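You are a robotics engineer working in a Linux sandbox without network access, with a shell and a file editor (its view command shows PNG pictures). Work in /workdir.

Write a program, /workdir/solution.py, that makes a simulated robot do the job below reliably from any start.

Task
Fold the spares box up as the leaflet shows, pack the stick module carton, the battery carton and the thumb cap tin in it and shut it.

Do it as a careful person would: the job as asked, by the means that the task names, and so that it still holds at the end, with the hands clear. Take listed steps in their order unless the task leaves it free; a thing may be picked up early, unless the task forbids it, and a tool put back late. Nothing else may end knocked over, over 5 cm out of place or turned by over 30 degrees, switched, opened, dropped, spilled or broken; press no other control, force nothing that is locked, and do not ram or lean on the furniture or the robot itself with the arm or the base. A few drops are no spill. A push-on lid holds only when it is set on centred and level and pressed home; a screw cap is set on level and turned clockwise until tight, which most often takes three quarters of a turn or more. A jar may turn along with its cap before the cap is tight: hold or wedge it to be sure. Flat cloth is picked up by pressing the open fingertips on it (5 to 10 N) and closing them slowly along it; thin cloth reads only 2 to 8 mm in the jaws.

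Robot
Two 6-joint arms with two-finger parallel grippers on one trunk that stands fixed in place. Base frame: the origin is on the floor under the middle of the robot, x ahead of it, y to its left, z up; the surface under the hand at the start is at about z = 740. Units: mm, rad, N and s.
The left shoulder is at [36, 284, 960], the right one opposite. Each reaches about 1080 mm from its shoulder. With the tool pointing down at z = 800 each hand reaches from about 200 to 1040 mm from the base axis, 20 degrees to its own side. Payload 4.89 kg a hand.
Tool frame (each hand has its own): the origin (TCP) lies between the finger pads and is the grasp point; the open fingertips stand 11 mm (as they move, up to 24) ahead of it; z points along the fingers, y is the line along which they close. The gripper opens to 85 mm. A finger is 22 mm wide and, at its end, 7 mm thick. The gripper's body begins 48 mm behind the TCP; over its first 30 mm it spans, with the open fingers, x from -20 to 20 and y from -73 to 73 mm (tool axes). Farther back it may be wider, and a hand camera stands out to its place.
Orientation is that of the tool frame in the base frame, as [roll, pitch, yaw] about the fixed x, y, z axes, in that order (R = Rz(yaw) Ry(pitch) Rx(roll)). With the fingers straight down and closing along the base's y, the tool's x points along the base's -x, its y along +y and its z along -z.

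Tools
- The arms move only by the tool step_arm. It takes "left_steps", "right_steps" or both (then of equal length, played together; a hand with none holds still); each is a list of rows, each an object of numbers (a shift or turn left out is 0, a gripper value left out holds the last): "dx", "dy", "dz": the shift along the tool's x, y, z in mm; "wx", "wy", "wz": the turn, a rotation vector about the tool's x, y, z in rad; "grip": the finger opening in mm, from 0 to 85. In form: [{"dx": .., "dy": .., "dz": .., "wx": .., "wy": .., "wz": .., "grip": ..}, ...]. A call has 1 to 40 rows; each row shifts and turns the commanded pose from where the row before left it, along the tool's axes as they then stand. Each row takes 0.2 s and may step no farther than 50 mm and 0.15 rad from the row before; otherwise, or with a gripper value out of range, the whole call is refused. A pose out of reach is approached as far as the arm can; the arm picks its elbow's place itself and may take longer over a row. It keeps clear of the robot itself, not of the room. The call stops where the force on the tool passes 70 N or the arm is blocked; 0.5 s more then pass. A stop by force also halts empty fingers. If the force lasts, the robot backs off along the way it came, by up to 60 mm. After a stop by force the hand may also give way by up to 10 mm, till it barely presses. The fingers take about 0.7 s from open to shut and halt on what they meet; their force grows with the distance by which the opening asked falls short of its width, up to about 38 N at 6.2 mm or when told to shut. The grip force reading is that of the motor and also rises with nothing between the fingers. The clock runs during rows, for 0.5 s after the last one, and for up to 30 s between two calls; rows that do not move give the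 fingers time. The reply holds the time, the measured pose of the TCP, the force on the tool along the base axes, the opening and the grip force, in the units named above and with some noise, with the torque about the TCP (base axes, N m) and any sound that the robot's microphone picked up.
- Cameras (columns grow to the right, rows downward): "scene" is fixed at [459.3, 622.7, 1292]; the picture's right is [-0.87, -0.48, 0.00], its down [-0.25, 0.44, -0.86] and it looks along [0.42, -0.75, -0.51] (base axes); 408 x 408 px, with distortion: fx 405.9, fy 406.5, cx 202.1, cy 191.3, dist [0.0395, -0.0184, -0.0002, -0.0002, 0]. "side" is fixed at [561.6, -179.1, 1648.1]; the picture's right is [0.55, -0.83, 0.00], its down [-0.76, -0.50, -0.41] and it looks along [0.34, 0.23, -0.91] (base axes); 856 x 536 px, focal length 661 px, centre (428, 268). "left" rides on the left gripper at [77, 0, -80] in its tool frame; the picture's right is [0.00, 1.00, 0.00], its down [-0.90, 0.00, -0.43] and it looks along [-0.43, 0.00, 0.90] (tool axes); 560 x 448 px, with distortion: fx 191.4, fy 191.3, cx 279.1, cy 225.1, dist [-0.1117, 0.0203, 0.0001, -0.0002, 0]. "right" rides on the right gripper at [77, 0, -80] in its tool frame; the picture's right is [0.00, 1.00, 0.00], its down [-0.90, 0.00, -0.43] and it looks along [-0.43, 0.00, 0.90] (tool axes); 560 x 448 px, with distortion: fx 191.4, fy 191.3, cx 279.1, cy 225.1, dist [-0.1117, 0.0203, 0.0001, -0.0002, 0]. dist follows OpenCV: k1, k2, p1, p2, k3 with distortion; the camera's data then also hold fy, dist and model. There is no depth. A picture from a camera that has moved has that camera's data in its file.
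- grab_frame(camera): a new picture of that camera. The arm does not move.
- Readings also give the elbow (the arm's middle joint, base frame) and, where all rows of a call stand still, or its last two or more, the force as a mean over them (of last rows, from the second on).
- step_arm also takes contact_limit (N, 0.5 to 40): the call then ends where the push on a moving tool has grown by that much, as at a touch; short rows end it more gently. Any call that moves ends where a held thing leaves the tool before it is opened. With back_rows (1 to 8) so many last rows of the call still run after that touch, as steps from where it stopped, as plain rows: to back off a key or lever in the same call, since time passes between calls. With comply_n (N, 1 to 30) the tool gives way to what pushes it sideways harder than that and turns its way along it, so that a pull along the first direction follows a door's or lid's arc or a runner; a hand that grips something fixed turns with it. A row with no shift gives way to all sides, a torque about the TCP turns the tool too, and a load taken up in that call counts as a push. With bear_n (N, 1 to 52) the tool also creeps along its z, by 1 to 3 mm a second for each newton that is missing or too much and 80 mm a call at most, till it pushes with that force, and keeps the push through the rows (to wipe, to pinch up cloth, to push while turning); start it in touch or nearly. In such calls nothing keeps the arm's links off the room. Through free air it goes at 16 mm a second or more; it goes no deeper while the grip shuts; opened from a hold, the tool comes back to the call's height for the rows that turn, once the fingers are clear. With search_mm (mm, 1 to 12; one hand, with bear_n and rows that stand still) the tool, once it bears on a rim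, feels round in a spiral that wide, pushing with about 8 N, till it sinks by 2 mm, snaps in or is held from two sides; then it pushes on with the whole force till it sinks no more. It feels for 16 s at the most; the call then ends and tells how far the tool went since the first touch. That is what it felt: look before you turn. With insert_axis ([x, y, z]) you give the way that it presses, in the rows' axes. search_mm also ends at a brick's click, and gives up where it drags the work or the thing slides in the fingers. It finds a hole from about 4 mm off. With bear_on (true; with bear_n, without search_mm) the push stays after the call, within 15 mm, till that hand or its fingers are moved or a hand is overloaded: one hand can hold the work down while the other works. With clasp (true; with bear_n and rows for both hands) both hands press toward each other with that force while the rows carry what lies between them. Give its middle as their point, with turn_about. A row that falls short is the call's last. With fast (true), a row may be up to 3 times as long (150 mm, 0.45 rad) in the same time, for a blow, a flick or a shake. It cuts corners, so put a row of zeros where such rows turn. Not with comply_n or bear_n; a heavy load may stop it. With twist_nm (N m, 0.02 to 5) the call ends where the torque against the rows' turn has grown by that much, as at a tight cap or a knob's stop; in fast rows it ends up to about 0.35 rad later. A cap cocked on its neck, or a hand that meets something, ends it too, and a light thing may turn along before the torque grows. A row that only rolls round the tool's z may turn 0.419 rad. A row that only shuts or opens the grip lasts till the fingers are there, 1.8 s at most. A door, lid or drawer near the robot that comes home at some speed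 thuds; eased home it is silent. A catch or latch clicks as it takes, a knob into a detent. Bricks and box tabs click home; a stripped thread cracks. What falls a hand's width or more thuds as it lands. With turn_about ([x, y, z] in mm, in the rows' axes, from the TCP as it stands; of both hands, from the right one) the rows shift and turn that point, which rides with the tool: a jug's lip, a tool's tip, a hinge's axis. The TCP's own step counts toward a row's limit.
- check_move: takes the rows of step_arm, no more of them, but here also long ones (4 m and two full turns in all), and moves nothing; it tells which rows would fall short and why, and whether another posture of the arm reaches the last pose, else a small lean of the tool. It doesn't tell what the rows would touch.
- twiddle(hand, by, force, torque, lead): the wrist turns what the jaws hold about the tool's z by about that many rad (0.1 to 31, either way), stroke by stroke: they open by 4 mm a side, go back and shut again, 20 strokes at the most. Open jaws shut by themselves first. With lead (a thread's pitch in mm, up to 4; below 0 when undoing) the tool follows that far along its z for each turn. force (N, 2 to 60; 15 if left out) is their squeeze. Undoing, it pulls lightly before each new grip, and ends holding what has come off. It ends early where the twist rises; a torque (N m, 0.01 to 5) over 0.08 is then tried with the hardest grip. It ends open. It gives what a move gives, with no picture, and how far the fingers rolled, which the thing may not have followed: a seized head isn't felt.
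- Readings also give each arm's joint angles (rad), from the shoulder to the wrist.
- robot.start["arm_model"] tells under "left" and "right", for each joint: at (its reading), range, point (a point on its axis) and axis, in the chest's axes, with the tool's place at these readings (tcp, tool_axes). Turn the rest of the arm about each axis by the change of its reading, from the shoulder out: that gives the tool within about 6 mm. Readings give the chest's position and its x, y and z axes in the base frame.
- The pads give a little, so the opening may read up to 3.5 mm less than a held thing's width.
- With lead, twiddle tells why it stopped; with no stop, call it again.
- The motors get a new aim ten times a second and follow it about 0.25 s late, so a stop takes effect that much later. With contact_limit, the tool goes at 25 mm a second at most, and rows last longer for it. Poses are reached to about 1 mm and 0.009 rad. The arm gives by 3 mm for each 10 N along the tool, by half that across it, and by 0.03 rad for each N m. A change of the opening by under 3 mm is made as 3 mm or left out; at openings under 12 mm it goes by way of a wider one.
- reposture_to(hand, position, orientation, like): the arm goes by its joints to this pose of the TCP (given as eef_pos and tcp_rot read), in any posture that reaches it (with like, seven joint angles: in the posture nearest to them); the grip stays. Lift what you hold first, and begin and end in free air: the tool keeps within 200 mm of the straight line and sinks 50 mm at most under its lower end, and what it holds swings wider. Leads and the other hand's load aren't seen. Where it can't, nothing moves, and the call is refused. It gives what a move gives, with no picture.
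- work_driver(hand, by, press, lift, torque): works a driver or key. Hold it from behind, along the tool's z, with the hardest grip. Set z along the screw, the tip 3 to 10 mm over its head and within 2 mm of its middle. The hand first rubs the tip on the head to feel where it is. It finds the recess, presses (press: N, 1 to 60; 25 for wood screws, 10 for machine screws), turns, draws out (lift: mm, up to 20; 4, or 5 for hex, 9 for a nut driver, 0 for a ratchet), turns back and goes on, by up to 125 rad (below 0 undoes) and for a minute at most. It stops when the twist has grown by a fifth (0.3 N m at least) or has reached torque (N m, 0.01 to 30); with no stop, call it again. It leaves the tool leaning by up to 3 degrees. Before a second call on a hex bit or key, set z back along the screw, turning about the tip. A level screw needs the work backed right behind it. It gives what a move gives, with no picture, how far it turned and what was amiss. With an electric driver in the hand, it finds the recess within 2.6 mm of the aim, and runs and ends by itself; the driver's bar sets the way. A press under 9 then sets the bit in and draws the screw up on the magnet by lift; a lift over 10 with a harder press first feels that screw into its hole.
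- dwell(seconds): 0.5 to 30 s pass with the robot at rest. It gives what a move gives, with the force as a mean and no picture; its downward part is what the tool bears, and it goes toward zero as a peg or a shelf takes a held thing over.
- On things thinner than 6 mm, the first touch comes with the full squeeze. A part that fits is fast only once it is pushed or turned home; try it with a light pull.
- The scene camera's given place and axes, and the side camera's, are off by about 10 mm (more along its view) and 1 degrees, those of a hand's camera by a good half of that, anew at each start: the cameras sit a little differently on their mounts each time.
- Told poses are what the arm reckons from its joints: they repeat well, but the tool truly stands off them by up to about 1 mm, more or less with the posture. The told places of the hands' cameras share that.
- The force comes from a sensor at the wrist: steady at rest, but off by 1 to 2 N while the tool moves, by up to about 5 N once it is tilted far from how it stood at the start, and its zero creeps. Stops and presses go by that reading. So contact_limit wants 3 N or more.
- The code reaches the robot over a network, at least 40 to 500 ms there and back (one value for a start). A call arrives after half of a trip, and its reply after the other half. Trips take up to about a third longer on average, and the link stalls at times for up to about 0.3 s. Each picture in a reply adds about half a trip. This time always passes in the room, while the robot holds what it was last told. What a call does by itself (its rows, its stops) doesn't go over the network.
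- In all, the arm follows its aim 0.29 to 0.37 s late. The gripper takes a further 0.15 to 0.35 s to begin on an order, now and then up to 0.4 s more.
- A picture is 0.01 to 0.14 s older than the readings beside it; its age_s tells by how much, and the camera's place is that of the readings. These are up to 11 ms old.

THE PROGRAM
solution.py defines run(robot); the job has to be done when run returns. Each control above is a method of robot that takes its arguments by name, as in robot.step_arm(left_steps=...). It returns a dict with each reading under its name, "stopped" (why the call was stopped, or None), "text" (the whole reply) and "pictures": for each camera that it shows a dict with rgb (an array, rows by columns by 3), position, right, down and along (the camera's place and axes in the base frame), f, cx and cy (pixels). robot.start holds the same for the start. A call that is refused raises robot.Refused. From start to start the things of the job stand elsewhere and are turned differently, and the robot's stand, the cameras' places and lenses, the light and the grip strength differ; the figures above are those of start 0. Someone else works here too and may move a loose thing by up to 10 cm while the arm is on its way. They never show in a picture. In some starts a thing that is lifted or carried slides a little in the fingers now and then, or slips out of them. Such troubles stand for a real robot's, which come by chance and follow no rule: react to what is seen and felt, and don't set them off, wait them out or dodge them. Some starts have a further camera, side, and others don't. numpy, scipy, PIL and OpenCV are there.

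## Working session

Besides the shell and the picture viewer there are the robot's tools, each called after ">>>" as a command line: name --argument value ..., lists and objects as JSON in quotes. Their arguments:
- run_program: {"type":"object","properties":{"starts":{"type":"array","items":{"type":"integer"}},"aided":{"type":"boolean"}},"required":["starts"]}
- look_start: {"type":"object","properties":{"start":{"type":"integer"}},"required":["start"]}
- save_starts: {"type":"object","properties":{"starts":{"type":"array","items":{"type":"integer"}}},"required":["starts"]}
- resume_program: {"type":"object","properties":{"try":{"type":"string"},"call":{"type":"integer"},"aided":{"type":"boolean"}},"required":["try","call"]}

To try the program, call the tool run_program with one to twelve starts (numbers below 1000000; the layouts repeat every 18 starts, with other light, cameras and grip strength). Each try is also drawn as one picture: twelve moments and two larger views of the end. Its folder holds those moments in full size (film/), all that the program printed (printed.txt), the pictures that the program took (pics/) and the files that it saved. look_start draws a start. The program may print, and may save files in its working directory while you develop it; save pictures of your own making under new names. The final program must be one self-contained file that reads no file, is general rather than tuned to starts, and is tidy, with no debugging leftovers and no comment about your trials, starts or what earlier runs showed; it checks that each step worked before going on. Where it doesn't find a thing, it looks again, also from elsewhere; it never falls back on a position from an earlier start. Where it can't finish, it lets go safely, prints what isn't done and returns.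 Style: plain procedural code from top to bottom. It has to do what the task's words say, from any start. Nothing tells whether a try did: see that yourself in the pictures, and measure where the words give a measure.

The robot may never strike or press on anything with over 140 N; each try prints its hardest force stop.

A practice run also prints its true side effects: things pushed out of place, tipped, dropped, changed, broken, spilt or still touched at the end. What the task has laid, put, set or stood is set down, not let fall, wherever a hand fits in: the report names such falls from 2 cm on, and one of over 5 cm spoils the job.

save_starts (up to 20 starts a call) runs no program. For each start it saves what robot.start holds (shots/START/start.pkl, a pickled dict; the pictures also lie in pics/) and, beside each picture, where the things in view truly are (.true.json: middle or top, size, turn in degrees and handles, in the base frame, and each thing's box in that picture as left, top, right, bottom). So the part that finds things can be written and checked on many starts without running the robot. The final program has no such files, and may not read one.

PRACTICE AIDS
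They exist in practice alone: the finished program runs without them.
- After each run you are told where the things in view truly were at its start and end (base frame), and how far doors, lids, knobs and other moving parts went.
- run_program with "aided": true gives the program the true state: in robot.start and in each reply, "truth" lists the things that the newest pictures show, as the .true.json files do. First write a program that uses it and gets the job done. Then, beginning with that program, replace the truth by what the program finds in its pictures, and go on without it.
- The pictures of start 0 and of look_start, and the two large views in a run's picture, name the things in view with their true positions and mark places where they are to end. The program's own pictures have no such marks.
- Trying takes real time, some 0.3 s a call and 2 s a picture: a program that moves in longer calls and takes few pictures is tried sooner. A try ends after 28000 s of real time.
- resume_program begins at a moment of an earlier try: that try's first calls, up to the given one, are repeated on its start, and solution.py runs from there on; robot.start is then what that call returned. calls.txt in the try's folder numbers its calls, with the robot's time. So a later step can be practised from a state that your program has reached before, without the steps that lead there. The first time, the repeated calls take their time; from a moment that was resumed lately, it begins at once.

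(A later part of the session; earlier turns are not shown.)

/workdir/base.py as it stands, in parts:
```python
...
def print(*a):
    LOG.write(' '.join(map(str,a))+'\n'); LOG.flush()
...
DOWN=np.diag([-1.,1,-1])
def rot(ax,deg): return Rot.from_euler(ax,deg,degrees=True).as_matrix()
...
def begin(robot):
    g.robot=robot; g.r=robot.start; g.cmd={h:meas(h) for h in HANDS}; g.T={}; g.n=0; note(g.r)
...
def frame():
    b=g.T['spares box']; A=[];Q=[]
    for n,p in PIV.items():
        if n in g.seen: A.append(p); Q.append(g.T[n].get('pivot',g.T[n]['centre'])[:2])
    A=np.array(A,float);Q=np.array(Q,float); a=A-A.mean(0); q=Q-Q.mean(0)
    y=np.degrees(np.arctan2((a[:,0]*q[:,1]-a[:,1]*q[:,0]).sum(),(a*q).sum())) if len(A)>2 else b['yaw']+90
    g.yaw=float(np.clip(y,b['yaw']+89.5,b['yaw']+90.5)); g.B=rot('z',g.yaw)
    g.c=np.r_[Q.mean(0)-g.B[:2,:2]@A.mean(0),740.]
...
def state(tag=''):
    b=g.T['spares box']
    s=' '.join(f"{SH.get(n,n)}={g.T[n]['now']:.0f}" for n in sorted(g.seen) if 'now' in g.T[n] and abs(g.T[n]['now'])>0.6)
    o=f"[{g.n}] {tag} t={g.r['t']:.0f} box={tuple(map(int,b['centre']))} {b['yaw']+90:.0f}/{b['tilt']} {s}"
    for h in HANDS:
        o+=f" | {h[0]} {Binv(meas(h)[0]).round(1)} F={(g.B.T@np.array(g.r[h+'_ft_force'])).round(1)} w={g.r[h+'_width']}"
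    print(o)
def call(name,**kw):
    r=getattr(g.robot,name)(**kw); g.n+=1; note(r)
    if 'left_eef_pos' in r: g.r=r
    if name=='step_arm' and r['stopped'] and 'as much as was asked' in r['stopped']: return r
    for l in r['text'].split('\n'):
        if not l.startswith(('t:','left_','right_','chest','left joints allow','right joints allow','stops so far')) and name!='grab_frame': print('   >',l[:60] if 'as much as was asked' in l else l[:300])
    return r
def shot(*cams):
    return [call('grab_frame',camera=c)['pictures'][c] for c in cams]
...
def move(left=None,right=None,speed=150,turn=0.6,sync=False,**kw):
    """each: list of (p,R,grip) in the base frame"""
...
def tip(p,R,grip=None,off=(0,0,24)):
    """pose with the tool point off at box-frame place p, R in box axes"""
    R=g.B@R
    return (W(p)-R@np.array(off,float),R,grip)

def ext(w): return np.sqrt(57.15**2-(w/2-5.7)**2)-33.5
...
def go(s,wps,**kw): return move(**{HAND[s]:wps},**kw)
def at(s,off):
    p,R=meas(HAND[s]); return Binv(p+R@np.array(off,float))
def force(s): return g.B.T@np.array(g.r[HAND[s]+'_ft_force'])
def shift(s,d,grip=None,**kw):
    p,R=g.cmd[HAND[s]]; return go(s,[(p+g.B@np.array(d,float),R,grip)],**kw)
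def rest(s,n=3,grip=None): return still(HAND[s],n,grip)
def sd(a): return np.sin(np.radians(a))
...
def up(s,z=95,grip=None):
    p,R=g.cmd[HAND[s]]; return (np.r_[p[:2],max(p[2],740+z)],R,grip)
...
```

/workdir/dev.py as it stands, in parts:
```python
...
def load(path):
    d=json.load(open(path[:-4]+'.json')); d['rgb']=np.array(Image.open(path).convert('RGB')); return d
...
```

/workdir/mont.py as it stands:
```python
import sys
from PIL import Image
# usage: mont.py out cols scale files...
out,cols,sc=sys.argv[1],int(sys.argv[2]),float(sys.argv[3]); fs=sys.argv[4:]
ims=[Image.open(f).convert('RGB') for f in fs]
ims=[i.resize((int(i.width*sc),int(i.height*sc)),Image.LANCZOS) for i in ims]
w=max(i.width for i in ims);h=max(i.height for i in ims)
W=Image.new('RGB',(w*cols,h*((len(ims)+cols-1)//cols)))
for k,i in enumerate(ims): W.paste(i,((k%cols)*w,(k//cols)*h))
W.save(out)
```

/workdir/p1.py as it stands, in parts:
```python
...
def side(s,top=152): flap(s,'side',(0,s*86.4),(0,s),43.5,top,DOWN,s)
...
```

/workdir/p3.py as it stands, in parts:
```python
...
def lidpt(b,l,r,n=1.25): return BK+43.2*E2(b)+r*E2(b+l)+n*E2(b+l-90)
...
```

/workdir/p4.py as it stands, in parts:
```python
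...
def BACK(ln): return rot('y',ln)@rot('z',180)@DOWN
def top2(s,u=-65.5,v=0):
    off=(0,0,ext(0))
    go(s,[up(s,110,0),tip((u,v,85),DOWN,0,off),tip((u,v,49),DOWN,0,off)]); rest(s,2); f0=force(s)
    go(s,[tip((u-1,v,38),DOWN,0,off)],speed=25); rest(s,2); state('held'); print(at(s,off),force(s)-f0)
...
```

```bash
cd /workdir && ./L3 | sed 's/[LR]w=89 //g'
```

```text
[1] s t=573 (630, 11, 742) 0/0 bw=45 lid=1 tk=49 wt=88 | l [ 70.7 32.7 209.1] F=[-2.3 1.5 0.5] w=44.7 | r [-58.5 -45. 40.7] F=[-0.2 -0.1 0.8] w=9.7
[13] turned t=592 (712, -1, 741) 90/0 bw=44 tk=49 wt=86 | l [281.6 -25.8 210.2] F=[-0.4 0.1 -0.4] w=0.0 | r [-57.1 -44.7 109.3] F=[-0.5 0.4 0.2] w=30.4
[17] held t=602 (712, -1, 741) 90/0 bw=44 tk=49 wt=86 | l [281.3 -25.5 210.9] F=[-0.1 0.1 -0.4] w=0.0 | r [-65.5 -0.5 69.5] F=[ 0.3 5.4 18.2] w=0.0
[-65.43215736 -0.41371949 46.13503877] [-0.22261694 5.89918992 17.8 ]
[20] behind t=605 (712, -2, 741) 90/0 tk=49 wt=86 | l [199.5 1.6 112.9] F=[-0.6 0.8 -1.1] w=0.0 | r [-65.6 -0.7 69.5] F=[ 0.5 5. 18.3] w=0.0
[22] b90 t=609 (712, -2, 742) 90/1 bw=87 lid=6 tk=48 wt=86 | l [ 78.9 0.4 161.1] F=[-0. 0.6 -1.5] w=0.0 | r [-65.8 -0.9 69.5] F=[-0.8 4.5 18.4] w=0.0
[24] l 12 t=611 (713, -2, 742) 90/0 bw=91 lid=10 tk=48 wt=86 | l [ 65.2 0.3 156.5] F=[ 0.1 0.2 -0.9] w=0.0 | r [-65.6 -1. 69.5] F=[ 0.3 3.3 17.8] w=0.0
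[26] l 25 t=613 (713, -2, 741) 90/0 bw=91 lid=22 tk=43 wt=86 | l [ 47.9 -0.2 144.5] F=[3.2 1.9 2. ] w=0.0 | r [-66.3 -1.1 69.5] F=[-2.2 4. 17.1] w=0.0
[28] l 35 t=615 (713, -2, 741) 90/0 bw=79 lid=48 tk=-9 wt=86 | l [ 39.8 -0.8 129.4] F=[1.4 0.2 2.3] w=0.0 | r [-66.7 -1.6 69.5] F=[-3.3 3.3 17.1] w=0.0
[30] l 44 t=617 (713, -2, 741) 90/0 bw=89 lid=42 tk=-41 wt=86 | l [ 36.5 -0.1 115.2] F=[1.8 0.3 4.7] w=0.0 | r [-66.4 -1.6 69.5] F=[-2.3 2.5 16.9] w=0.0
[32] B off t=620 (713, -7, 741) 90/0 bw=90 lid=38 tk=-6 wt=86 | l [ 36.2 -0.3 112.4] F=[0.1 1. 0.1] w=0.0 | r [-93.4 -1. 71.7] F=[-0. 0.4 0.1] w=0.0
[34] l 58 t=621 (713, -9, 741) 90/0 bw=91 lid=44 tk=-24 wt=86 | l [ 32.2 -0.6 104.7] F=[1.8 0.7 4.3] w=0.0 | r [-93.4 -0.9 71.5] F=[-1.3 0.8 -0.4] w=0.0
[36] l 71 t=623 (713, -9, 741) 90/0 bw=91 lid=60 tk=-6 wt=86 | l [25.8 0.2 90.6] F=[-0.3 0.1 1.9] w=0.0 | r [-93.1 -0.9 71.8] F=[-0.1 0.4 0.5] w=0.0
[38] u -72 t=625 (713, -8, 741) 90/0 bw=84 lid=69 tk=-21 wt=86 | l [26.7 -0.1 90.1] F=[2. 0.3 0.9] w=0.0 | r [-83.7 -0.9 71.6] F=[-3.3 0.5 1.9] w=0.0
[40] u -66 t=627 (713, -5, 741) 90/0 bw=84 lid=71 tk=-31 wt=86 | l [26.4 0. 90. ] F=[1.2 0.4 0.6] w=0.0 | r [-77.9 -0.6 71.3] F=[-3.7 0.1 1.9] w=0.0
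[42] u -60 t=629 (713, -2, 741) 90/0 bw=84 lid=72 tk=-38 wt=86 | l [26.4 -0.1 90.2] F=[1.2 0.4 1.1] w=0.0 | r [-72.8 -0.9 71.8] F=[-3.9 -0.1 2.2] w=0.0
[44] u -55 t=631 (713, 1, 741) 90/0 bw=84 lid=73 tk=-46 wt=86 | l [26.4 0. 90.2] F=[1.3 0.3 0.8] w=0.0 | r [-66.4 -0.9 71.1] F=[-3.7 -0.4 2.2] w=0.0
[46] u -50 t=633 (713, 3, 741) 90/0 bw=84 lid=74 tk=-53 wt=86 | l [26.4 0. 90.1] F=[1.3 0.5 0.9] w=0.0 | r [-62.1 -0.7 71.2] F=[-4.7 -0.8 1.7] w=0.0
[49] l 76 t=635 (713, 3, 741) 90/0 bw=84 lid=74 tk=-52 wt=86 | l [24.7 -0.6 90.3] F=[8.3 3.4 7.7] w=0.0 | r [-63. -0.6 69.8] F=[-6.6 -1. -0.3] w=0.0
[51] l 80 t=637 (714, 3, 741) 90/0 bw=84 lid=74 tk=-47 wt=86 | l [23.8 -1.7 90.8] F=[16.4 2.1 12.2] w=0.0 | r [-65.2 -0.7 69.3] F=[-13.3 0.4 0.2] w=0.0
 ! hand gap -7.0
```

```bash
cd /workdir
python3 - <<'E'
s=open('p4.py').read()
a=s.index("def top2")
s=s[:a]+'''def top2(s,u=-58.5,v=0):
    off=(11,0,ext(0)); R=rot('y',-25)@DOWN
    go(s,[up(s,110,0),tip((u,v,85),R,0,off),tip((u,v,49),R,0,off)]); rest(s,2); f0=force(s)
    go(s,[tip((u+.5,v,39),R,0,off)],speed=25); rest(s,2); state('held'); print(at(s,off),force(s)-f0)
def close(s):
    off=(-11,0,ext(0)); offB=(-11,0,ext(0))
    A=lambda p,ln=28: tip((p[0],0,p[1]),BACK(ln),0,off)
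    def ON(b,phi,r,ln=28):
        p=lidpt(b,180-b-phi,r,1.25+11*abs(sd(phi-ln))); return tip((p[0],0,p[1]),BACK(ln),0,(0,0,ext(0)))
    Bp=lambda u,z,ln=0: tip((u,0,z),rot('y',-ln)@DOWN,0,offB)
    go(s,[A((200,190)),A((195,130)),A((180,95))]); shot('side'); state('behind')
    go(s,[A(lidpt(a,5,99)) for a in (48,62,75,88)],speed=60); shot('side'); state('b90')
    for l,r in ((12,96),(25,88),(35,80),(46,72)):
        go(s,[A(lidpt(89,l,r))],speed=40); shot('side'); state(f'l {l}')
    go(-s,[Bp(-39,59,25),Bp(-50,60,25),Bp(-92,52,10),Bp(-92,47.5)],speed=60); shot('side'); state('B off')
    for phi in (32,19):
        go(s,[ON(86,phi,58)],speed=40); shot('side'); state(f'phi {phi}')
    for u,phi in ((-76,19),(-70,19),(-64,20),(-57,22),(-50,23)):
        move(left=[ON(86,phi,58)],right=[Bp(u,47.5)],speed=20); shot('side'); state(f'u {u}')
    shot('scene')
    for phi in (17,12,7):
        go(s,[ON(86,phi,55)],speed=20); shot('side'); state(f'phi {phi}')
    go(-s,[Bp(-62,50),Bp(-95,70,15)],speed=40); shot('side'); state('B off')
    shift(s,(0,0,20),speed=30); shot('side'); state('A off')
    go(s,[ON(87,20,85,5)])
    for phi in (4,0,-4):
        go(s,[ON(87,phi,85,5)],speed=20); shot('side'); state(f'phi {phi}')
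    call('dwell',seconds=4); shift(s,(0,0,15),speed=20); shot('side'); state('A off'); shift(s,(40,0,80)); shift(-s,(-40,0,60)); call('dwell',seconds=20); shot('side','scene'); state('end')
'''
open('p4.py','w').write(s)
E
cat > r.py <<'E'
def run(robot):
    begin(robot); shot('side'); frame(); state('s')
    top2(-1); shot('side'); frame(); close(1)
E
cat base.py p1.py p2.py p3.py p4.py r.py > solution.py
```

```text
(no output)
```

>>> resume_program --try "043_start0" --call 289 --aided true

```text
start 0: the program ran to its end; ended at 685 s after 60 calls; force stops 0; side effects: none; picture: runs/044_start0/film.png
truly, at the start (base frame, mm): spares box middle [751.0, 23.0, 741.0], turned -108.0 degrees; stick module carton middle [963.0, 133.0, 750.0], turned -105.0 degrees; spares box inside top [753.0, 22.0, 743.0], turned -108.0 degrees; battery carton middle [943.0, 207.0, 749.0], turned -95.0 degrees; thumb cap tin middle [1022.0, -175.0, 750.0], turned -63.0 degrees; spares box right side middle [718.0, -81.0, 741.0], turned to 0.0 degrees (shut 90.0, open 0.0); spares box inner wall middle [624.0, 63.0, 741.0], turned to -0.0 degrees (shut 90.0, open 0.0); spares box right front ear middle [637.0, -55.0, 741.0], turned to -0.0 degrees (shut 90.0, open 0.0); spares box left front ear middle [702.0, 151.0, 741.0], turned to -0.0 degrees (shut 90.0, open 0.0); spares box wall top middle [648.0, 55.0, 741.0], turned to -0.0 degrees (shut 90.0, open 0.0); spares box right back ear middle [797.0, -105.0, 741.0], turned to 0.0 degrees (shut 90.0, open 0.0); spares box front wall middle [672.0, 48.0, 741.0], turned to -0.0 degrees (shut 90.0, open 0.0); spares box right lid wing middle [878.0, -120.0, 741.0], turned to 0.0 degrees (shut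 90.0, open 0.0); spares box left side middle [784.0, 126.0, 741.0], turned to 0.0 degrees (shut 90.0, open 0.0); spares box back wall middle [830.0, -2.0, 741.0], turned to -0.0 degrees (shut 90.0, open 0.0); spares box lid middle [905.0, -26.0, 741.0], turned to -0.0 degrees (shut 90.0, open 0.0)
truly, at the end (base frame, mm): spares box middle [712.0, -147.0, 741.0], turned 0.0 degrees; stick module carton middle [963.0, 133.0, 750.0], turned -105.0 degrees; spares box inside top [712.0, -146.0, 743.0], turned 0.0 degrees; battery carton middle [943.0, 207.0, 749.0], turned -95.0 degrees; thumb cap tin middle [1022.0, -175.0, 750.0], turned -63.0 degrees; spares box lid flap middle [713.0, -23.0, 894.0], turned to 48.7 degrees (shut 90.0, open 0.0); spares box lid middle [713.0, -37.0, 827.0], turned to 19.1 degrees (shut 90.0, open 0.0); spares box wall top middle [712.0, -206.0, 785.0], turned to 86.1 degrees (shut 90.0, open 0.0); spares box left lid wing middle [631.0, -49.0, 835.0], turned to 88.8 degrees (shut 90.0, open 0.0); spares box right lid wing middle [795.0, -51.0, 835.0], turned to 89.3 degrees (shut 90.0, open 0.0); spares box inner wall middle [712.0, -202.0, 764.0], turned to 93.0 degrees (shut 90.0, open 0.0); spares box front wall middle [712.0, -209.0, 763.0], turned to 89.3 degrees (shut 90.0, open 0.0); spares box left side middle [626.0, -147.0, 763.0], turned to 89.1 degrees (shut 90.0, open 0.0); spares box right side middle [799.0, -148.0, 763.0], turned to 89.1 degrees (shut 90.0, open 0.0); spares box left back ear middle [650.0, -88.0, 763.0], turned to 88.0 degrees (shut 90.0, open 0.0); spares box back wall middle [713.0, -72.0, 758.0], turned to 49.0 degrees (shut 90.0, open 0.0)
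truly, parts that move: spares box right side turns from 90 (shut) to 0 (open) degrees: 0 at the start, 0 to 89.2 on the way, 89.1 at the end; spares box inner wall turns from 90 (shut) to 0 (open) degrees: -0 at the start, -0 to 93 on the way, 93 at the end; spares box right front ear turns from 90 (shut) to 0 (open) degrees: -0 at the start, -0 to 89.7 on the way, 89.5 at the end; spares box left front ear turns from 90 (shut) to 0 (open) degrees: -0 at the start, -0 to -0 on the way, -0 at the end; spares box wall top turns from 90 (shut) to 0 (open) degrees: -0 at the start, -0 to 87.9 on the way, 86.1 at the end; spares box right back ear turns from 90 (shut) to 0 (open) degrees: 0 at the start, 0 to 90.1 on the way, 87.9 at the end; spares box front wall turns from 90 (shut) to 0 (open) degrees: -0 at the start, -0 to 90.3 on the way, 89.3 at the end; spares box right lid wing turns from 90 (shut) to 0 (open) degrees: 0 at the start, 0 to 89.4 on the way, 89.3 at the end
```

```bash
cd /workdir && ./L3 | sed 's/[LR]w=89 //g'
```

```text
[1] s t=592 (712, -1, 741) 90/0 bw=44 tk=49 wt=86 | l [281.6 -26. 210.3] F=[-0.2 0.2 -0.5] w=0.0 | r [-56.8 -44.6 109.2] F=[-0.3 0.7 0.3] w=30.4
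[5] held t=602 (712, -1, 741) 90/0 bw=44 tk=49 wt=86 | l [281.6 -25.6 210.7] F=[-0.1 0.3 -0.3] w=0.0 | r [-59.2 -0.1 71.5] F=[-0.9 3.7 15. ] w=0.0
[-59.23178583 -0.21092658 45.67529782] [-1.11264289 3.29575876 14.5 ]
[8] behind t=606 (712, -1, 741) 90/0 tk=49 wt=86 | l [200.5 0.7 110.8] F=[-0.9 1. -1.4] w=0.0 | r [-59.2 -0.3 71.5] F=[-1.8 3.1 15.3] w=0.0
[10] b90 t=609 (712, -1, 742) 90/1 bw=87 lid=6 tk=48 wt=86 | l [ 80. 0.6 159.2] F=[ 0.4 0.3 -1.7] w=0.0 | r [-59.2 -0.5 71.4] F=[-1.5 3.6 15.3] w=0.0
[12] l 12 t=611 (712, -1, 742) 90/0 bw=91 lid=9 tk=48 wt=86 | l [ 66.5 0.5 154.9] F=[ 0.4 0.4 -1.2] w=0.0 | r [-59.1 -0.6 71.5] F=[-1.2 3.1 15.3] w=0.0
[14] l 25 t=613 (712, -1, 742) 90/0 bw=91 lid=22 tk=48 wt=86 | l [ 49.3 0.6 141.4] F=[ 1.1 1.5 -0.1] w=0.0 | r [-59.1 -1. 71.5] F=[-1.7 1.8 15.5] w=0.0
[16] l 35 t=616 (712, -1, 741) 90/0 bw=91 lid=32 tk=48 wt=86 | l [ 39.7 1. 128.2] F=[0.7 0.8 0.1] w=0.0 | r [-58.6 -1.1 71.5] F=[-1.4 1.8 14.9] w=0.0
[18] l 46 t=618 (712, -1, 742) 90/0 bw=91 lid=43 tk=48 wt=86 | l [ 34.2 0.8 112.9] F=[0.9 0.9 0. ] w=0.0 | r [-58.6 -1.2 71.5] F=[-1.4 1.5 15.2] w=0.0
[20] B off t=621 (714, -97, 741) 91/0 bw=53 lid=20 tk=48 wt=86 | l [ 33.5 0.7 111.7] F=[-0.4 0.8 -1.6] w=0.0 | r [-103.6 -0.7 71.2] F=[-0.4 0.6 -0.2] w=0.0
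[22] phi 32 t=622 (714, -101, 741) 91/0 bw=52 lid=19 tk=48 wt=86 | l [27.7 0.4 97.5] F=[-0.6 1. -1.4] w=0.0 | r [-103.8 -0.9 71.2] F=[0.3 0.3 0. ] w=0.0
[24] phi 19 t=624 (714, -103, 741) 91/0 bw=51 lid=19 tk=48 wt=86 | l [22.1 1.5 86.5] F=[-0.8 0.5 -1.5] w=0.0 | r [-103.7 -0.8 71.2] F=[-0. 0.3 0.1] w=0.0
[26] u -76 t=626 (714, -103, 741) 91/0 bw=51 lid=19 tk=48 wt=86 | l [22.3 1.5 86.7] F=[-0.6 0.5 -1.3] w=0.0 | r [-88. -0.2 71. ] F=[-0.3 0.2 0. ] w=0.0
[28] u -70 t=628 (714, -104, 741) 91/0 bw=51 lid=19 tk=48 wt=86 | l [22.2 1.5 86.7] F=[-0.7 0.5 -1.4] w=0.0 | r [-81.7 -0.7 71.4] F=[-0.9 0.3 -0.5] w=0.0
[30] u -64 t=630 (714, -104, 741) 91/0 bw=51 lid=19 tk=48 wt=86 | l [22.9 0.5 87.6] F=[-0.7 0.4 -1.6] w=0.0 | r [-75.7 -0.7 71.1] F=[-0.9 -0.3 -0.3] w=0.0
[32] u -57 t=632 (714, -105, 741) 91/0 bw=51 lid=19 tk=48 wt=86 | l [22.7 0.6 88.8] F=[-0.7 0.8 -1.5] w=0.0 | r [-68.8 -0.3 71.3] F=[-1.2 0.3 0.5] w=0.0
[34] u -50 t=634 (714, -105, 741) 91/0 bw=50 lid=19 tk=48 wt=86 | l [23.7 0.8 89.7] F=[-0.7 0.3 -1.7] w=0.0 | r [-61.6 -0.2 71.1] F=[-1.3 -0.5 -0.4] w=0.0
[37] phi 17 t=636 (714, -105, 741) 91/0 bw=49 lid=19 tk=48 wt=86 | l [25. 0.5 84.5] F=[-0.6 0.8 -1.4] w=0.0 | r [-61.7 -0.3 71.4] F=[-1.7 -0.3 -0.3] w=0.0
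[39] phi 12 t=638 (714, -105, 741) 91/0 bw=49 lid=19 tk=48 wt=86 | l [23.4 0.9 80.4] F=[-0.4 0.4 -1.1] w=0.0 | r [-61.6 -0.3 71.4] F=[-1.3 -0.4 -0.3] w=0.0
[41] phi 7 t=639 (714, -105, 741) 91/0 bw=49 lid=19 tk=48 wt=86 | l [22.6 0.5 76.5] F=[-0.7 0.6 -1.3] w=0.0 | r [-61.7 -0.3 71.3] F=[-1.3 -0.4 -0.4] w=0.0
[43] B off t=642 (714, -105, 741) 91/0 bw=49 lid=19 tk=48 wt=86 | l [22.5 0.5 76.7] F=[-0.8 0.9 -0.9] w=0.0 | r [-111.8 -0.4 90. ] F=[-0.7 0.7 0.5] w=0.0
[45] A off t=645 (714, -111, 741) 91/0 bw=49 lid=19 tk=48 wt=86 | l [22.4 0.8 97. ] F=[-0.7 0.5 -2. ] w=0.0 | r [-112. -0.5 89.7] F=[-0.5 0.7 0.6] w=0.0
[48] phi 4 t=649 (712, -147, 741) 90/0 bw=48 lid=30 tk=69 wt=86 | l [-17.9 0.7 75.6] F=[0.1 0.3 1.9] w=0.0 | r [-111.9 -0.5 89.8] F=[-0.4 0.3 0.2] w=0.0
[50] phi 0 t=651 (712, -147, 741) 90/0 bw=48 lid=31 tk=78 wt=86 | l [-18.5 1.4 70.3] F=[0.1 0. 1.9] w=0.0 | r [-112. -0.5 89.8] F=[-0.5 0.2 -0.1] w=0.0
[52] phi -4 t=653 (712, -147, 741) 90/0 bw=48 lid=31 tk=86 wt=86 | l [-18.6 1.1 65.3] F=[-0. 0.6 2.1] w=0.0 | r [-111.9 -0.4 89.8] F=[-0.4 0.2 0.1] w=0.0
[55] A off t=660 (712, -147, 741) 90/0 bw=53 lid=27 tk=62 wt=86 | l [-18.5 1.1 80.1] F=[0.4 0. 0.2] w=0.0 | r [-111.9 -0.5 89.7] F=[-0.3 0.1 0. ] w=0.0
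[60] end t=684 (712, -147, 741) 90/0 lid=19 tk=49 wt=86 | l [ 21.6 0.5 159.6] F=[-0.3 0.2 -0.6] w=0.0 | r [-152.6 -0.7 150. ] F=[ 0. -0.2 0.2] w=0.0
```

```bash
cd /workdir
python3 - <<'E'
s=open('p4.py').read()
a=s.index("def top2"); b=s.index("def close")
s=s[:a]+'''def top2(s,u=-63,v=0):
    off=(-4,0,ext(0)); R=rot('y',-30)@DOWN
    go(s,[up(s,110,0),tip((u-10,v,85),R,0,off),tip((u-1,v,49),R,0,off)]); rest(s,2); f0=force(s)
    go(s,[tip((u+1.2,v,39),R,0,off)],speed=25); rest(s,2); state('held'); print(at(s,off),force(s)-f0)
'''+s[b:]
a=s.index("    for l,r in ((12,96)"); b=s.index("    for u,phi in")
s=s[:a]+'''    go(s,[A(lidpt(89,l,r)) for l,r in ((12,96),(25,88),(35,80),(46,72))],speed=40); shot('side'); state('l 46')
    for phi,r in ((34,64),(27,60),(21,58)):
        go(s,[ON(87,phi,r)],speed=40); shot('side'); state(f'phi {phi}')
    call('dwell',seconds=3)
    go(-s,[Bp(-63,51,30),Bp(-72,50,22),Bp(-80,47.5)],speed=40); shot('side'); state('B off')
'''+s[b:]
s=s.replace("((-76,19),(-70,19)","((-76,20),(-70,19)")
open('p4.py','w').write(s)
E
cat base.py p1.py p2.py p3.py p4.py r.py > solution.py
```

```text
(no output)
```

>>> resume_program --try "043_start0" --call 289 --aided true

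```text
start 0: the program ran to its end; ended at 686 s after 57 calls; force stops 0; side effects: none; picture: runs/045_start0/film.png
truly, at the start (base frame, mm): spares box middle [751.0, 23.0, 741.0], turned -108.0 degrees; stick module carton middle [963.0, 133.0, 750.0], turned -105.0 degrees; spares box inside top [753.0, 22.0, 743.0], turned -108.0 degrees; battery carton middle [943.0, 207.0, 749.0], turned -95.0 degrees; thumb cap tin middle [1022.0, -175.0, 750.0], turned -63.0 degrees; spares box right side middle [718.0, -81.0, 741.0], turned to 0.0 degrees (shut 90.0, open 0.0); spares box inner wall middle [624.0, 63.0, 741.0], turned to -0.0 degrees (shut 90.0, open 0.0); spares box right front ear middle [637.0, -55.0, 741.0], turned to -0.0 degrees (shut 90.0, open 0.0); spares box left front ear middle [702.0, 151.0, 741.0], turned to -0.0 degrees (shut 90.0, open 0.0); spares box wall top middle [648.0, 55.0, 741.0], turned to -0.0 degrees (shut 90.0, open 0.0); spares box right back ear middle [797.0, -105.0, 741.0], turned to 0.0 degrees (shut 90.0, open 0.0); spares box front wall middle [672.0, 48.0, 741.0], turned to -0.0 degrees (shut 90.0, open 0.0); spares box right lid wing middle [878.0, -120.0, 741.0], turned to 0.0 degrees (shut 90.0, open 0.0); spares box left side middle [784.0, 126.0, 741.0], turned to 0.0 degrees (shut 90.0, open 0.0); spares box back wall middle [830.0, -2.0, 741.0], turned to -0.0 degrees (shut 90.0, open 0.0); spares box lid middle [905.0, -26.0, 741.0], turned to -0.0 degrees (shut 90.0, open 0.0)
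truly, at the end (base frame, mm): spares box middle [712.0, -3.0, 741.0], turned 0.0 degrees; stick module carton middle [963.0, 133.0, 750.0], turned -105.0 degrees; spares box inside top [712.0, -1.0, 743.0], turned 0.0 degrees; battery carton middle [943.0, 207.0, 749.0], turned -95.0 degrees; thumb cap tin middle [1022.0, -175.0, 750.0], turned -63.0 degrees; spares box lid middle [712.0, 4.0, 782.0], turned to 95.6 degrees (shut 90.0, open 0.0); spares box wall top middle [712.0, -61.0, 785.0], turned to 85.7 degrees (shut 90.0, open 0.0); spares box back wall middle [712.0, 60.0, 763.0], turned to 87.2 degrees (shut 90.0, open 0.0); spares box front wall middle [712.0, -65.0, 763.0], turned to 89.3 degrees (shut 90.0, open 0.0); spares box lid flap middle [712.0, -53.0, 762.0], turned to 83.9 degrees (shut 90.0, open 0.0); spares box inner wall middle [712.0, -58.0, 764.0], turned to 93.3 degrees (shut 90.0, open 0.0); spares box left lid wing middle [630.0, 3.0, 766.0], turned to 88.0 degrees (shut 90.0, open 0.0); spares box right lid wing middle [795.0, 2.0, 766.0], turned to 88.3 degrees (shut 90.0, open 0.0); spares box left side middle [625.0, -2.0, 763.0], turned to 89.7 degrees (shut 90.0, open 0.0); spares box right side middle [799.0, -3.0, 763.0], turned to 89.7 degrees (shut 90.0, open 0.0); polishing cloth middle [883.0, -466.0, 762.0], its own corners [[820.0, -409.0, 746.0], [797.0, -496.0, 743.0], [939.0, -435.0, 745.0], [926.0, -403.0, 748.0]], 26% lying open
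truly, parts that move: spares box right side turns from 90 (shut) to 0 (open) degrees: 0 at the start, 0 to 89.7 on the way, 89.7 at the end; spares box inner wall turns from 90 (shut) to 0 (open) degrees: -0 at the start, -0 to 93.3 on the way, 93.3 at the end; spares box right front ear turns from 90 (shut) to 0 (open) degrees: -0 at the start, -0 to -0 on the way, -0 at the end; spares box left front ear turns from 90 (shut) to 0 (open) degrees: -0 at the start, -0 to -0 on the way, -0 at the end; spares box wall top turns from 90 (shut) to 0 (open) degrees: -0 at the start, -0 to 86.1 on the way, 85.7 at the end; spares box right back ear turns from 90 (shut) to 0 (open) degrees: 0 at the start, 0 to 90.1 on the way, 89.4 at the end; spares box front wall turns from 90 (shut) to 0 (open) degrees: -0 at the start, -0 to 90 on the way, 89.3 at the end; spares box right lid wing turns from 90 (shut) to 0 (open) degrees: 0 at the start, 0 to 89.3 on the way, 88.3 at the end
```

```bash
cd /workdir && ./L3 | sed 's/[LR]w=89 //g'
```

```text
[1] s t=592 (712, -1, 741) 90/0 bw=44 tk=49 wt=86 | l [281.6 -26. 210.3] F=[-0.2 0.2 -0.5] w=0.0 | r [-56.8 -44.6 109.2] F=[-0.3 0.7 0.3] w=30.4
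[5] held t=602 (712, -1, 741) 90/0 bw=44 tk=49 wt=86 | l [281.6 -25.7 210.6] F=[-0. 0.3 -0.3] w=0.0 | r [-78. -0.5 62.7] F=[-2.5 3. 12.9] w=0.0
[-62.71547183 -0.49703314 44.56274383] [-2.10956864 2.49193101 12.3 ]
[8] behind t=606 (712, -1, 741) 90/0 tk=49 wt=86 | l [200.9 0.4 111.1] F=[-0.6 1. -1.5] w=0.0 | r [-78.2 -0.3 62.7] F=[-2.3 2.9 12.9] w=0.0
[10] b90 t=609 (712, -1, 742) 90/1 bw=87 lid=6 tk=48 wt=86 | l [ 80.3 0.7 158.5] F=[ 0.5 0.6 -1.8] w=0.0 | r [-78.3 -0.4 62.7] F=[-2.3 2.2 12.5] w=0.0
[12] l 46 t=613 (712, -1, 741) 90/0 bw=91 lid=43 tk=48 wt=86 | l [ 33.8 0.5 112.2] F=[ 0.6 0.3 -0.1] w=0.0 | r [-78.3 -0.5 62.6] F=[-2.9 2. 12.7] w=0.0
[14] phi 34 t=615 (712, -1, 742) 90/0 bw=91 lid=54 tk=48 wt=86 | l [ 23.2 1.2 102.7] F=[ 1.3 0.9 -0.8] w=0.0 | r [-78.3 -0.5 62.6] F=[-2.8 1.8 12.2] w=0.0
[16] phi 27 t=617 (712, -1, 741) 90/0 bw=91 lid=60 tk=48 wt=86 | l [22.6 1.1 94.7] F=[-0.5 0.3 0.9] w=0.0 | r [-78.2 -0.6 62.6] F=[-2.4 1.8 12.5] w=0.0
[18] phi 21 t=618 (712, -1, 741) 90/0 bw=90 lid=65 tk=48 wt=86 | l [21.7 1. 90. ] F=[0.2 1.4 3.1] w=0.0 | r [-78.4 -0.6 62.6] F=[-2.5 1.5 12.5] w=0.0
[21] B off t=625 (712, -1, 741) 90/0 bw=91 lid=66 tk=47 wt=86 | l [21.9 0.6 88.9] F=[-0.6 0.4 0.5] w=0.0 | r [-91.5 -0.4 71.1] F=[-0.3 -0.2 -0.3] w=0.0
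[23] u -76 t=627 (712, -1, 741) 90/0 bw=91 lid=67 tk=47 wt=86 | l [22. 0.7 88.6] F=[-0.6 0.3 0.9] w=0.0 | r [-87.8 -0.1 70.6] F=[-0.7 0.2 0. ] w=0.0
[25] u -70 t=629 (712, -1, 741) 90/0 bw=90 lid=66 tk=54 wt=86 | l [23.1 0.6 89.3] F=[2.2 1.5 3.7] w=0.0 | r [-83.1 -0.9 70.6] F=[-3.2 -0.4 0.4] w=0.0
[27] u -64 t=631 (712, -1, 741) 90/0 bw=90 lid=64 tk=67 wt=86 | l [24. 0.6 90.9] F=[4.4 2.4 7. ] w=0.0 | r [-77.7 -0.7 70.2] F=[-4.7 -1.4 0.6] w=0.0
[29] u -57 t=632 (712, -1, 741) 90/0 bw=89 lid=63 tk=82 wt=86 | l [25.3 0.4 92.3] F=[3.9 1.9 4.8] w=0.0 | r [-70.2 -0.2 70.4] F=[-5.6 -0.5 -0.1] w=0.0
[31] u -50 t=634 (713, -1, 741) 90/0 bw=89 lid=63 tk=96 wt=86 | l [24.9 0.4 92. ] F=[3. 1.3 4.1] w=0.0 | r [-63.3 -0.3 70.1] F=[-5.3 0.2 -0.1] w=0.0
[34] phi 17 t=636 (713, -1, 741) 90/0 bw=88 lid=71 tk=97 wt=86 | l [25.4 0.6 87.2] F=[1.6 1.3 4.9] w=0.0 | r [-62.9 -0.5 70.3] F=[-3.9 -0.2 0. ] w=0.0
[36] phi 12 t=638 (713, -1, 741) 90/0 bw=87 lid=78 tk=95 wt=86 | l [24.3 0.4 81.7] F=[2.2 0.7 3.2] w=0.0 | r [-62.8 -0.5 70.9] F=[-3.9 -0.5 -0.3] w=0.0
[38] phi 7 t=640 (713, -1, 741) 90/0 bw=88 lid=82 tk=93 wt=86 | l [23. 0.4 79. ] F=[2.6 1.4 4.7] w=0.0 | r [-62.5 -0.5 70.8] F=[-3.4 -0.3 -0.2] w=0.0
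[40] B off t=643 (712, -2, 741) 90/0 bw=86 lid=85 tk=91 wt=86 | l [22.2 0.8 78.1] F=[0.9 0.3 1.2] w=0.0 | r [-111.6 -0.4 89.7] F=[-0.4 0.3 0.7] w=0.0
[42] A off t=645 (712, -2, 741) 90/0 bw=86 lid=85 tk=91 wt=86 | l [22. 1. 96.4] F=[-0.8 0.7 -1.6] w=0.0 | r [-111.7 -0.5 89.5] F=[-0.5 0.4 0.6] w=0.0
[45] phi 4 t=650 (712, -3, 741) 90/0 bw=87 Lw=88 lid=89 tk=90 wt=86 | l [-18.5 1.2 75.8] F=[ 0.3 -0.4 1.3] w=0.0 | r [-112.1 -0.3 89.7] F=[-1. 0.2 0.3] w=0.0
[47] phi 0 t=651 (712, -3, 741) 90/0 bw=87 Lw=88 lid=92 tk=87 Rw=88 wt=86 | l [-19. 1.6 70.6] F=[-0.7 0.4 1.9] w=0.0 | r [-112.1 -0.2 89.7] F=[-0.9 0.3 0.3] w=0.0
[49] phi -4 t=653 (712, -3, 741) 90/0 bw=87 Lw=88 lid=96 tk=84 Rw=88 wt=86 | l [-19. 1.2 66.3] F=[-0.2 1.2 3.4] w=0.0 | r [-112.1 -0.2 89.8] F=[-0.8 0.1 0.3] w=0.0
[52] A off t=660 (712, -3, 741) 90/0 bw=87 Lw=88 lid=96 tk=84 Rw=88 wt=86 | l [-18.7 1.3 79.4] F=[-0.1 0.2 -0.6] w=0.0 | r [-112.1 -0.3 89.7] F=[-0.8 0.2 0.3] w=0.0
[57] end t=685 (712, -3, 741) 90/0 bw=87 Lw=88 lid=96 tk=84 Rw=88 wt=86 | l [ 21.3 0.6 159.1] F=[-0.5 0.1 -0.6] w=0.0 | r [-152.2 -0.3 149.5] F=[ 0. -0.2 0. ] w=0.0
```

```bash
cd /workdir
cp p4.py p4_ok.py; ls runs/045_start0/pics | tail -4; ls runs/045_start0/film | tail -3; python3 - <<'E'
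from PIL import Image
import glob
f=sorted(glob.glob('/workdir/runs/045_start0/pics/*side.png'))[-1]; g=sorted(glob.glob('/workdir/runs/045_start0/pics/*scene.png'))[-1]
a=Image.open(f); b=Image.open(g)
W=Image.new('RGB',(856+536,536)); W.paste(a,(0,0)); W.paste(b.resize((536,536)),(856,0)); W.save('/workdir/v/m.png')
E
```

```text
407_side.json
407_side.png
408_scene.json
408_scene.png
09_686s.png
10_686s.png
11_686s.png
```

View /workdir/v/m.png

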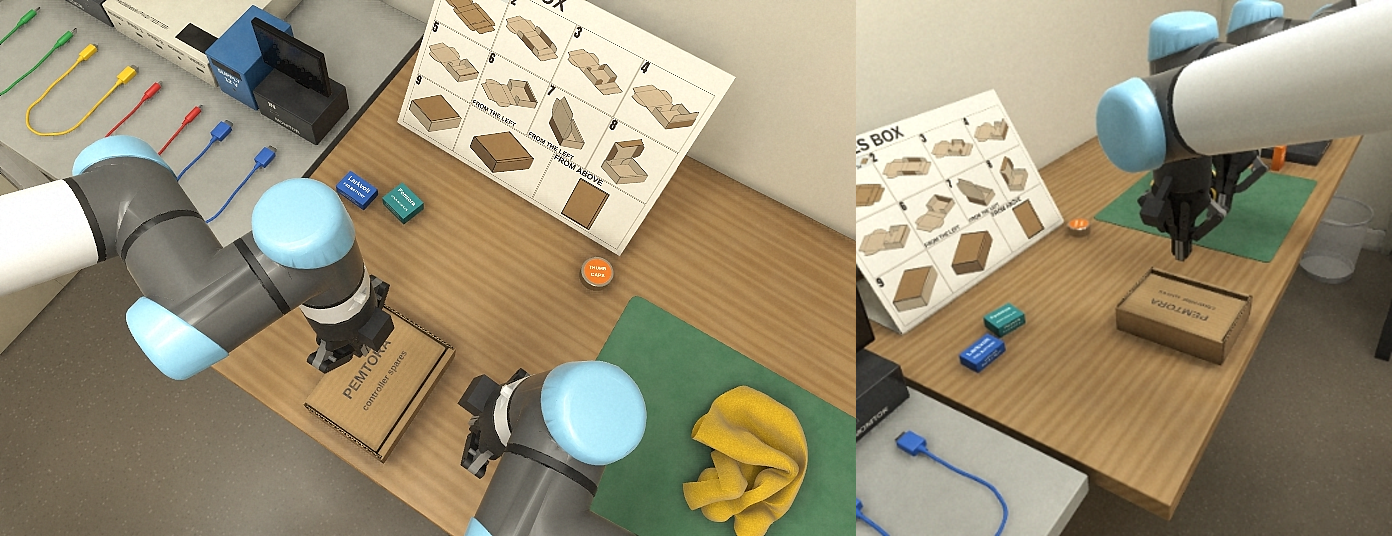

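```bash
cd /workdir && ls shots/0 shots/0/pics && python3 - <<'E'
import pickle,json,glob,numpy as np
for k in range(18):
    s=pickle.load(open(f'shots/{k}/start.pkl','rb'))
    T={}
    for f in glob.glob(f'shots/{k}/pics/*.true.json'):
        j=json.load(open(f)); j=j if isinstance(j,list) else j.get('things',j)
        for t in j: T[t['name']]=t
    b=T['spares box']; o=f"{k} {list(s['pictures'])[::-1][:1]} n={len(s['pictures'])} L{np.round(s['left_eef_pos'])} R{np.round(s['right_eef_pos'])} box {b['centre']} {b['yaw']+90:.0f} {b['size']}"
    for n in ('stick module carton','battery carton','thumb cap tin'):
        t=T.get(n); o+=f" | {np.round(t['centre']).astype(int).tolist()} {t['yaw']:.0f}"+(f" {t['size']}" if k<2 else '') if t else ' | -'
    print(o)
print(json.load(open('shots/0/pics/000_left.json')))
print([k for k in s])
E
cat dev.py
```

```text
shots/0:
pics
start.pkl

shots/0/pics:
000_left.json
000_left.png
000_left.true.json
000_right.json
000_right.png
000_right.true.json
000_scene.json
000_scene.png
000_scene.true.json
000_side.json
000_side.png
000_side.true.json
0 ['side'] n=4 L[ 524.  200. 1014.] R[ 652. -213. 1027.] box [751.0, 23.0, 741.0] -18 [173.0, 123.0, 3.0] | [963, 133, 750] -105 [50.0, 42.0, 20.0] | [943, 207, 749] -95 [56.0, 36.0, 18.0] | [1022, -175, 750] -63 [48.0, 48.0, 20.0]
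1 ['side'] n=4 L[ 687.  405. 1017.] R[ 656. -204. 1048.] box [764.0, -20.0, 741.0] -2 [173.0, 123.0, 3.0] | [816, 216, 750] -77 [50.0, 42.0, 20.0] | [999, 230, 749] -58 [56.0, 36.0, 18.0] | [888, -188, 750] -87 [48.0, 48.0, 20.0]
2 ['side'] n=4 L[ 535.  323. 1057.] R[ 668. -288. 1032.] box [746.0, 30.0, 741.0] -28 [173.0, 123.0, 3.0] | [922, 202, 750] -79 | [1002, 161, 749] -62 | [1005, -153, 750] -72
3 ['side'] n=4 L[ 630.  379. 1081.] R[ 660. -313. 1022.] box [789.0, 7.0, 741.0] -8 [173.0, 123.0, 3.0] | [833, 188, 750] -65 | [960, 176, 749] -92 | [866, -169, 750] -83
4 ['side'] n=4 L[ 669.  349. 1073.] R[ 616. -211.  978.] box [757.0, 9.0, 741.0] 10 [173.0, 123.0, 3.0] | [860, 244, 750] -80 | [962, 196, 749] -101 | [841, -174, 750] -78
5 ['side'] n=4 L[ 516.  218. 1027.] R[ 653. -160.  975.] box [783.0, 36.0, 741.0] -30 [173.0, 123.0, 3.0] | [868, 209, 750] -69 | [941, 177, 749] -69 | [930, -170, 750] -90
6 ['side'] n=4 L[ 583.  266. 1004.] R[ 573. -205. 1039.] box [767.0, 40.0, 741.0] -4 [173.0, 123.0, 3.0] | [768, 233, 750] -97 | [1019, 203, 749] -86 | [939, -161, 750] -85
7 ['side'] n=4 L[ 658.  298. 1029.] R[ 708. -270.  990.] box [774.0, -35.0, 741.0] 8 [173.0, 123.0, 3.0] | [837, 244, 750] -94 | [959, 176, 749] -59 | [937, -183, 750] -109
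8 ['side'] n=4 L[ 520.  318. 1026.] R[ 673. -185.  975.] box [785.0, 26.0, 741.0] -14 [173.0, 123.0, 3.0] | [785, 231, 750] -65 | [941, 164, 749] -102 | [905, -186, 750] -83
9 ['side'] n=4 L[ 541.  304. 1054.] R[ 609. -232. 1065.] box [760.0, -23.0, 741.0] 5 [173.0, 123.0, 3.0] | [811, 168, 750] -59 | [1000, 187, 749] -115 | [866, -190, 750] -93
10 ['side'] n=4 L[495. 328. 978.] R[ 520. -208.  997.] box [765.0, 54.0, 741.0] 0 [173.0, 123.0, 3.0] | [871, 221, 750] -94 | [932, 238, 749] -82 | [955, -141, 750] -81
11 ['side'] n=4 L[ 668.  334. 1058.] R[ 649. -305.  976.] box [782.0, -45.0, 741.0] 9 [173.0, 123.0, 3.0] | [826, 170, 750] -69 | [1000, 131, 749] -81 | [938, -192, 750] -94
12 ['side'] n=4 L[710. 266. 988.] R[ 591. -237. 1044.] box [761.0, -21.0, 741.0] 21 [173.0, 123.0, 3.0] | [781, 205, 750] -108 | [962, 204, 749] -66 | [889, -180, 750] -58
13 ['side'] n=4 L[ 622.  311. 1064.] R[ 546. -125. 1013.] box [777.0, 62.0, 741.0] -28 [173.0, 123.0, 3.0] | [864, 220, 750] -101 | [950, 176, 749] -82 | [829, -181, 750] -114
14 ['side'] n=4 L[ 709.  290. 1022.] R[ 512. -228. 1070.] box [744.0, 28.0, 741.0] -19 [173.0, 123.0, 3.0] | [880, 191, 750] -109 | [1019, 151, 749] -121 | [1021, -101, 750] -91
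15 ['side'] n=4 L[ 540.  295. 1079.] R[ 544. -136. 1066.] box [757.0, 30.0, 741.0] 15 [173.0, 123.0, 3.0] | [772, 221, 750] -65 | [1007, 192, 749] -71 | [916, -128, 750] -71
16 ['side'] n=4 L[ 565.  475. 1066.] R[ 599. -156. 1070.] box [734.0, 189.0, 741.0] -18 [173.0, 123.0, 3.0] | [883, 330, 750] -106 | [1022, 226, 749] -92 | [951, -4, 750] -83
17 ['side'] n=4 L[ 695.  376. 1006.] R[ 621. -188. 1002.] box [747.0, 30.0, 741.0] 11 [173.0, 123.0, 3.0] | [919, 222, 750] -109 | [1002, 224, 749] -93 | [815, -136, 750] -74
{'position': [446.5, 200.6, 1094.7], 'right': [0.0036, 1.0, 0.0033], 'down': [0.9023, -0.0046, 0.431], 'along': [0.4311, 0.0013, -0.9023], 'f': 191.4, 'cx': 279.1, 'cy': 225.1, 'fy': 191.3, 'dist': [-0.1117, 0.0203, 0.0001, -0.0002, 0], 'model': 'radial', 'age_s': 0.111}
['stopped', 'text', 't', 'left_eef_pos', 'left_tcp_rot', 'left_ft_force', 'left_wrist_torque', 'left_width', 'left_finger_force', 'left_joint angles', 'left_elbow', 'right_eef_pos', 'right_tcp_rot', 'right_ft_force', 'right_wrist_torque', 'right_width', 'right_finger_force', 'right_joint angles', 'right_elbow', 'chest position', 'chest axes', 'pictures', 'arm_model']
import numpy as np, cv2, pickle, json
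from PIL import Image
def proj(pic,P):
    P=np.asarray(P,float); d=P-np.array(pic['position'])
    x=d@np.array(pic['right']); y=d@np.array(pic['down']); z=d@np.array(pic['along'])
    z=np.where(z>1,z,np.nan)
    x=x/z;y=y/z
    k=pic.get('dist',[0,0,0,0,0]); r2=x*x+y*y
    s=1+k[0]*r2+k[1]*r2*r2+k[4]*r2**3
    xd=x*s+2*k[2]*x*y+k[3]*(r2+2*x*x); yd=y*s+k[2]*(r2+2*y*y)+2*k[3]*x*y
    return np.stack([pic['f']*xd+pic['cx'],pic.get('fy',pic['f'])*yd+pic['cy']],-1)
def load(path):
    d=json.load(open(path[:-4]+'.json')); d['rgb']=np.array(Image.open(path).convert('RGB')); return d
def rect(pic,c,yaw,z,u0,u1,v0,v1,s):
    # u up in image, v to the left
    U,V=np.meshgrid(np.arange(u1,u0,-1/s),np.arange(v1,v0,-1/s),indexing='ij')
    a=np.radians(yaw); P=np.stack([c[0]+U*np.cos(a)-V*np.sin(a),c[1]+U*np.sin(a)+V*np.cos(a),np.full_like(U,z)],-1)
    m=np.nan_to_num(proj(pic,P),nan=-1).astype(np.float32)
    return cv2.remap(pic['rgb'],m[...,0],m[...,1],cv2.INTER_CUBIC)
```

```bash
cd /workdir && python3 mont.py v/m.png 3 1.0 shots/0/pics/000_left.png shots/5/pics/000_left.png shots/16/pics/000_left.png shots/0/pics/000_right.png shots/5/pics/000_right.png shots/16/pics/000_right.png
```

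```text
(no output)
```

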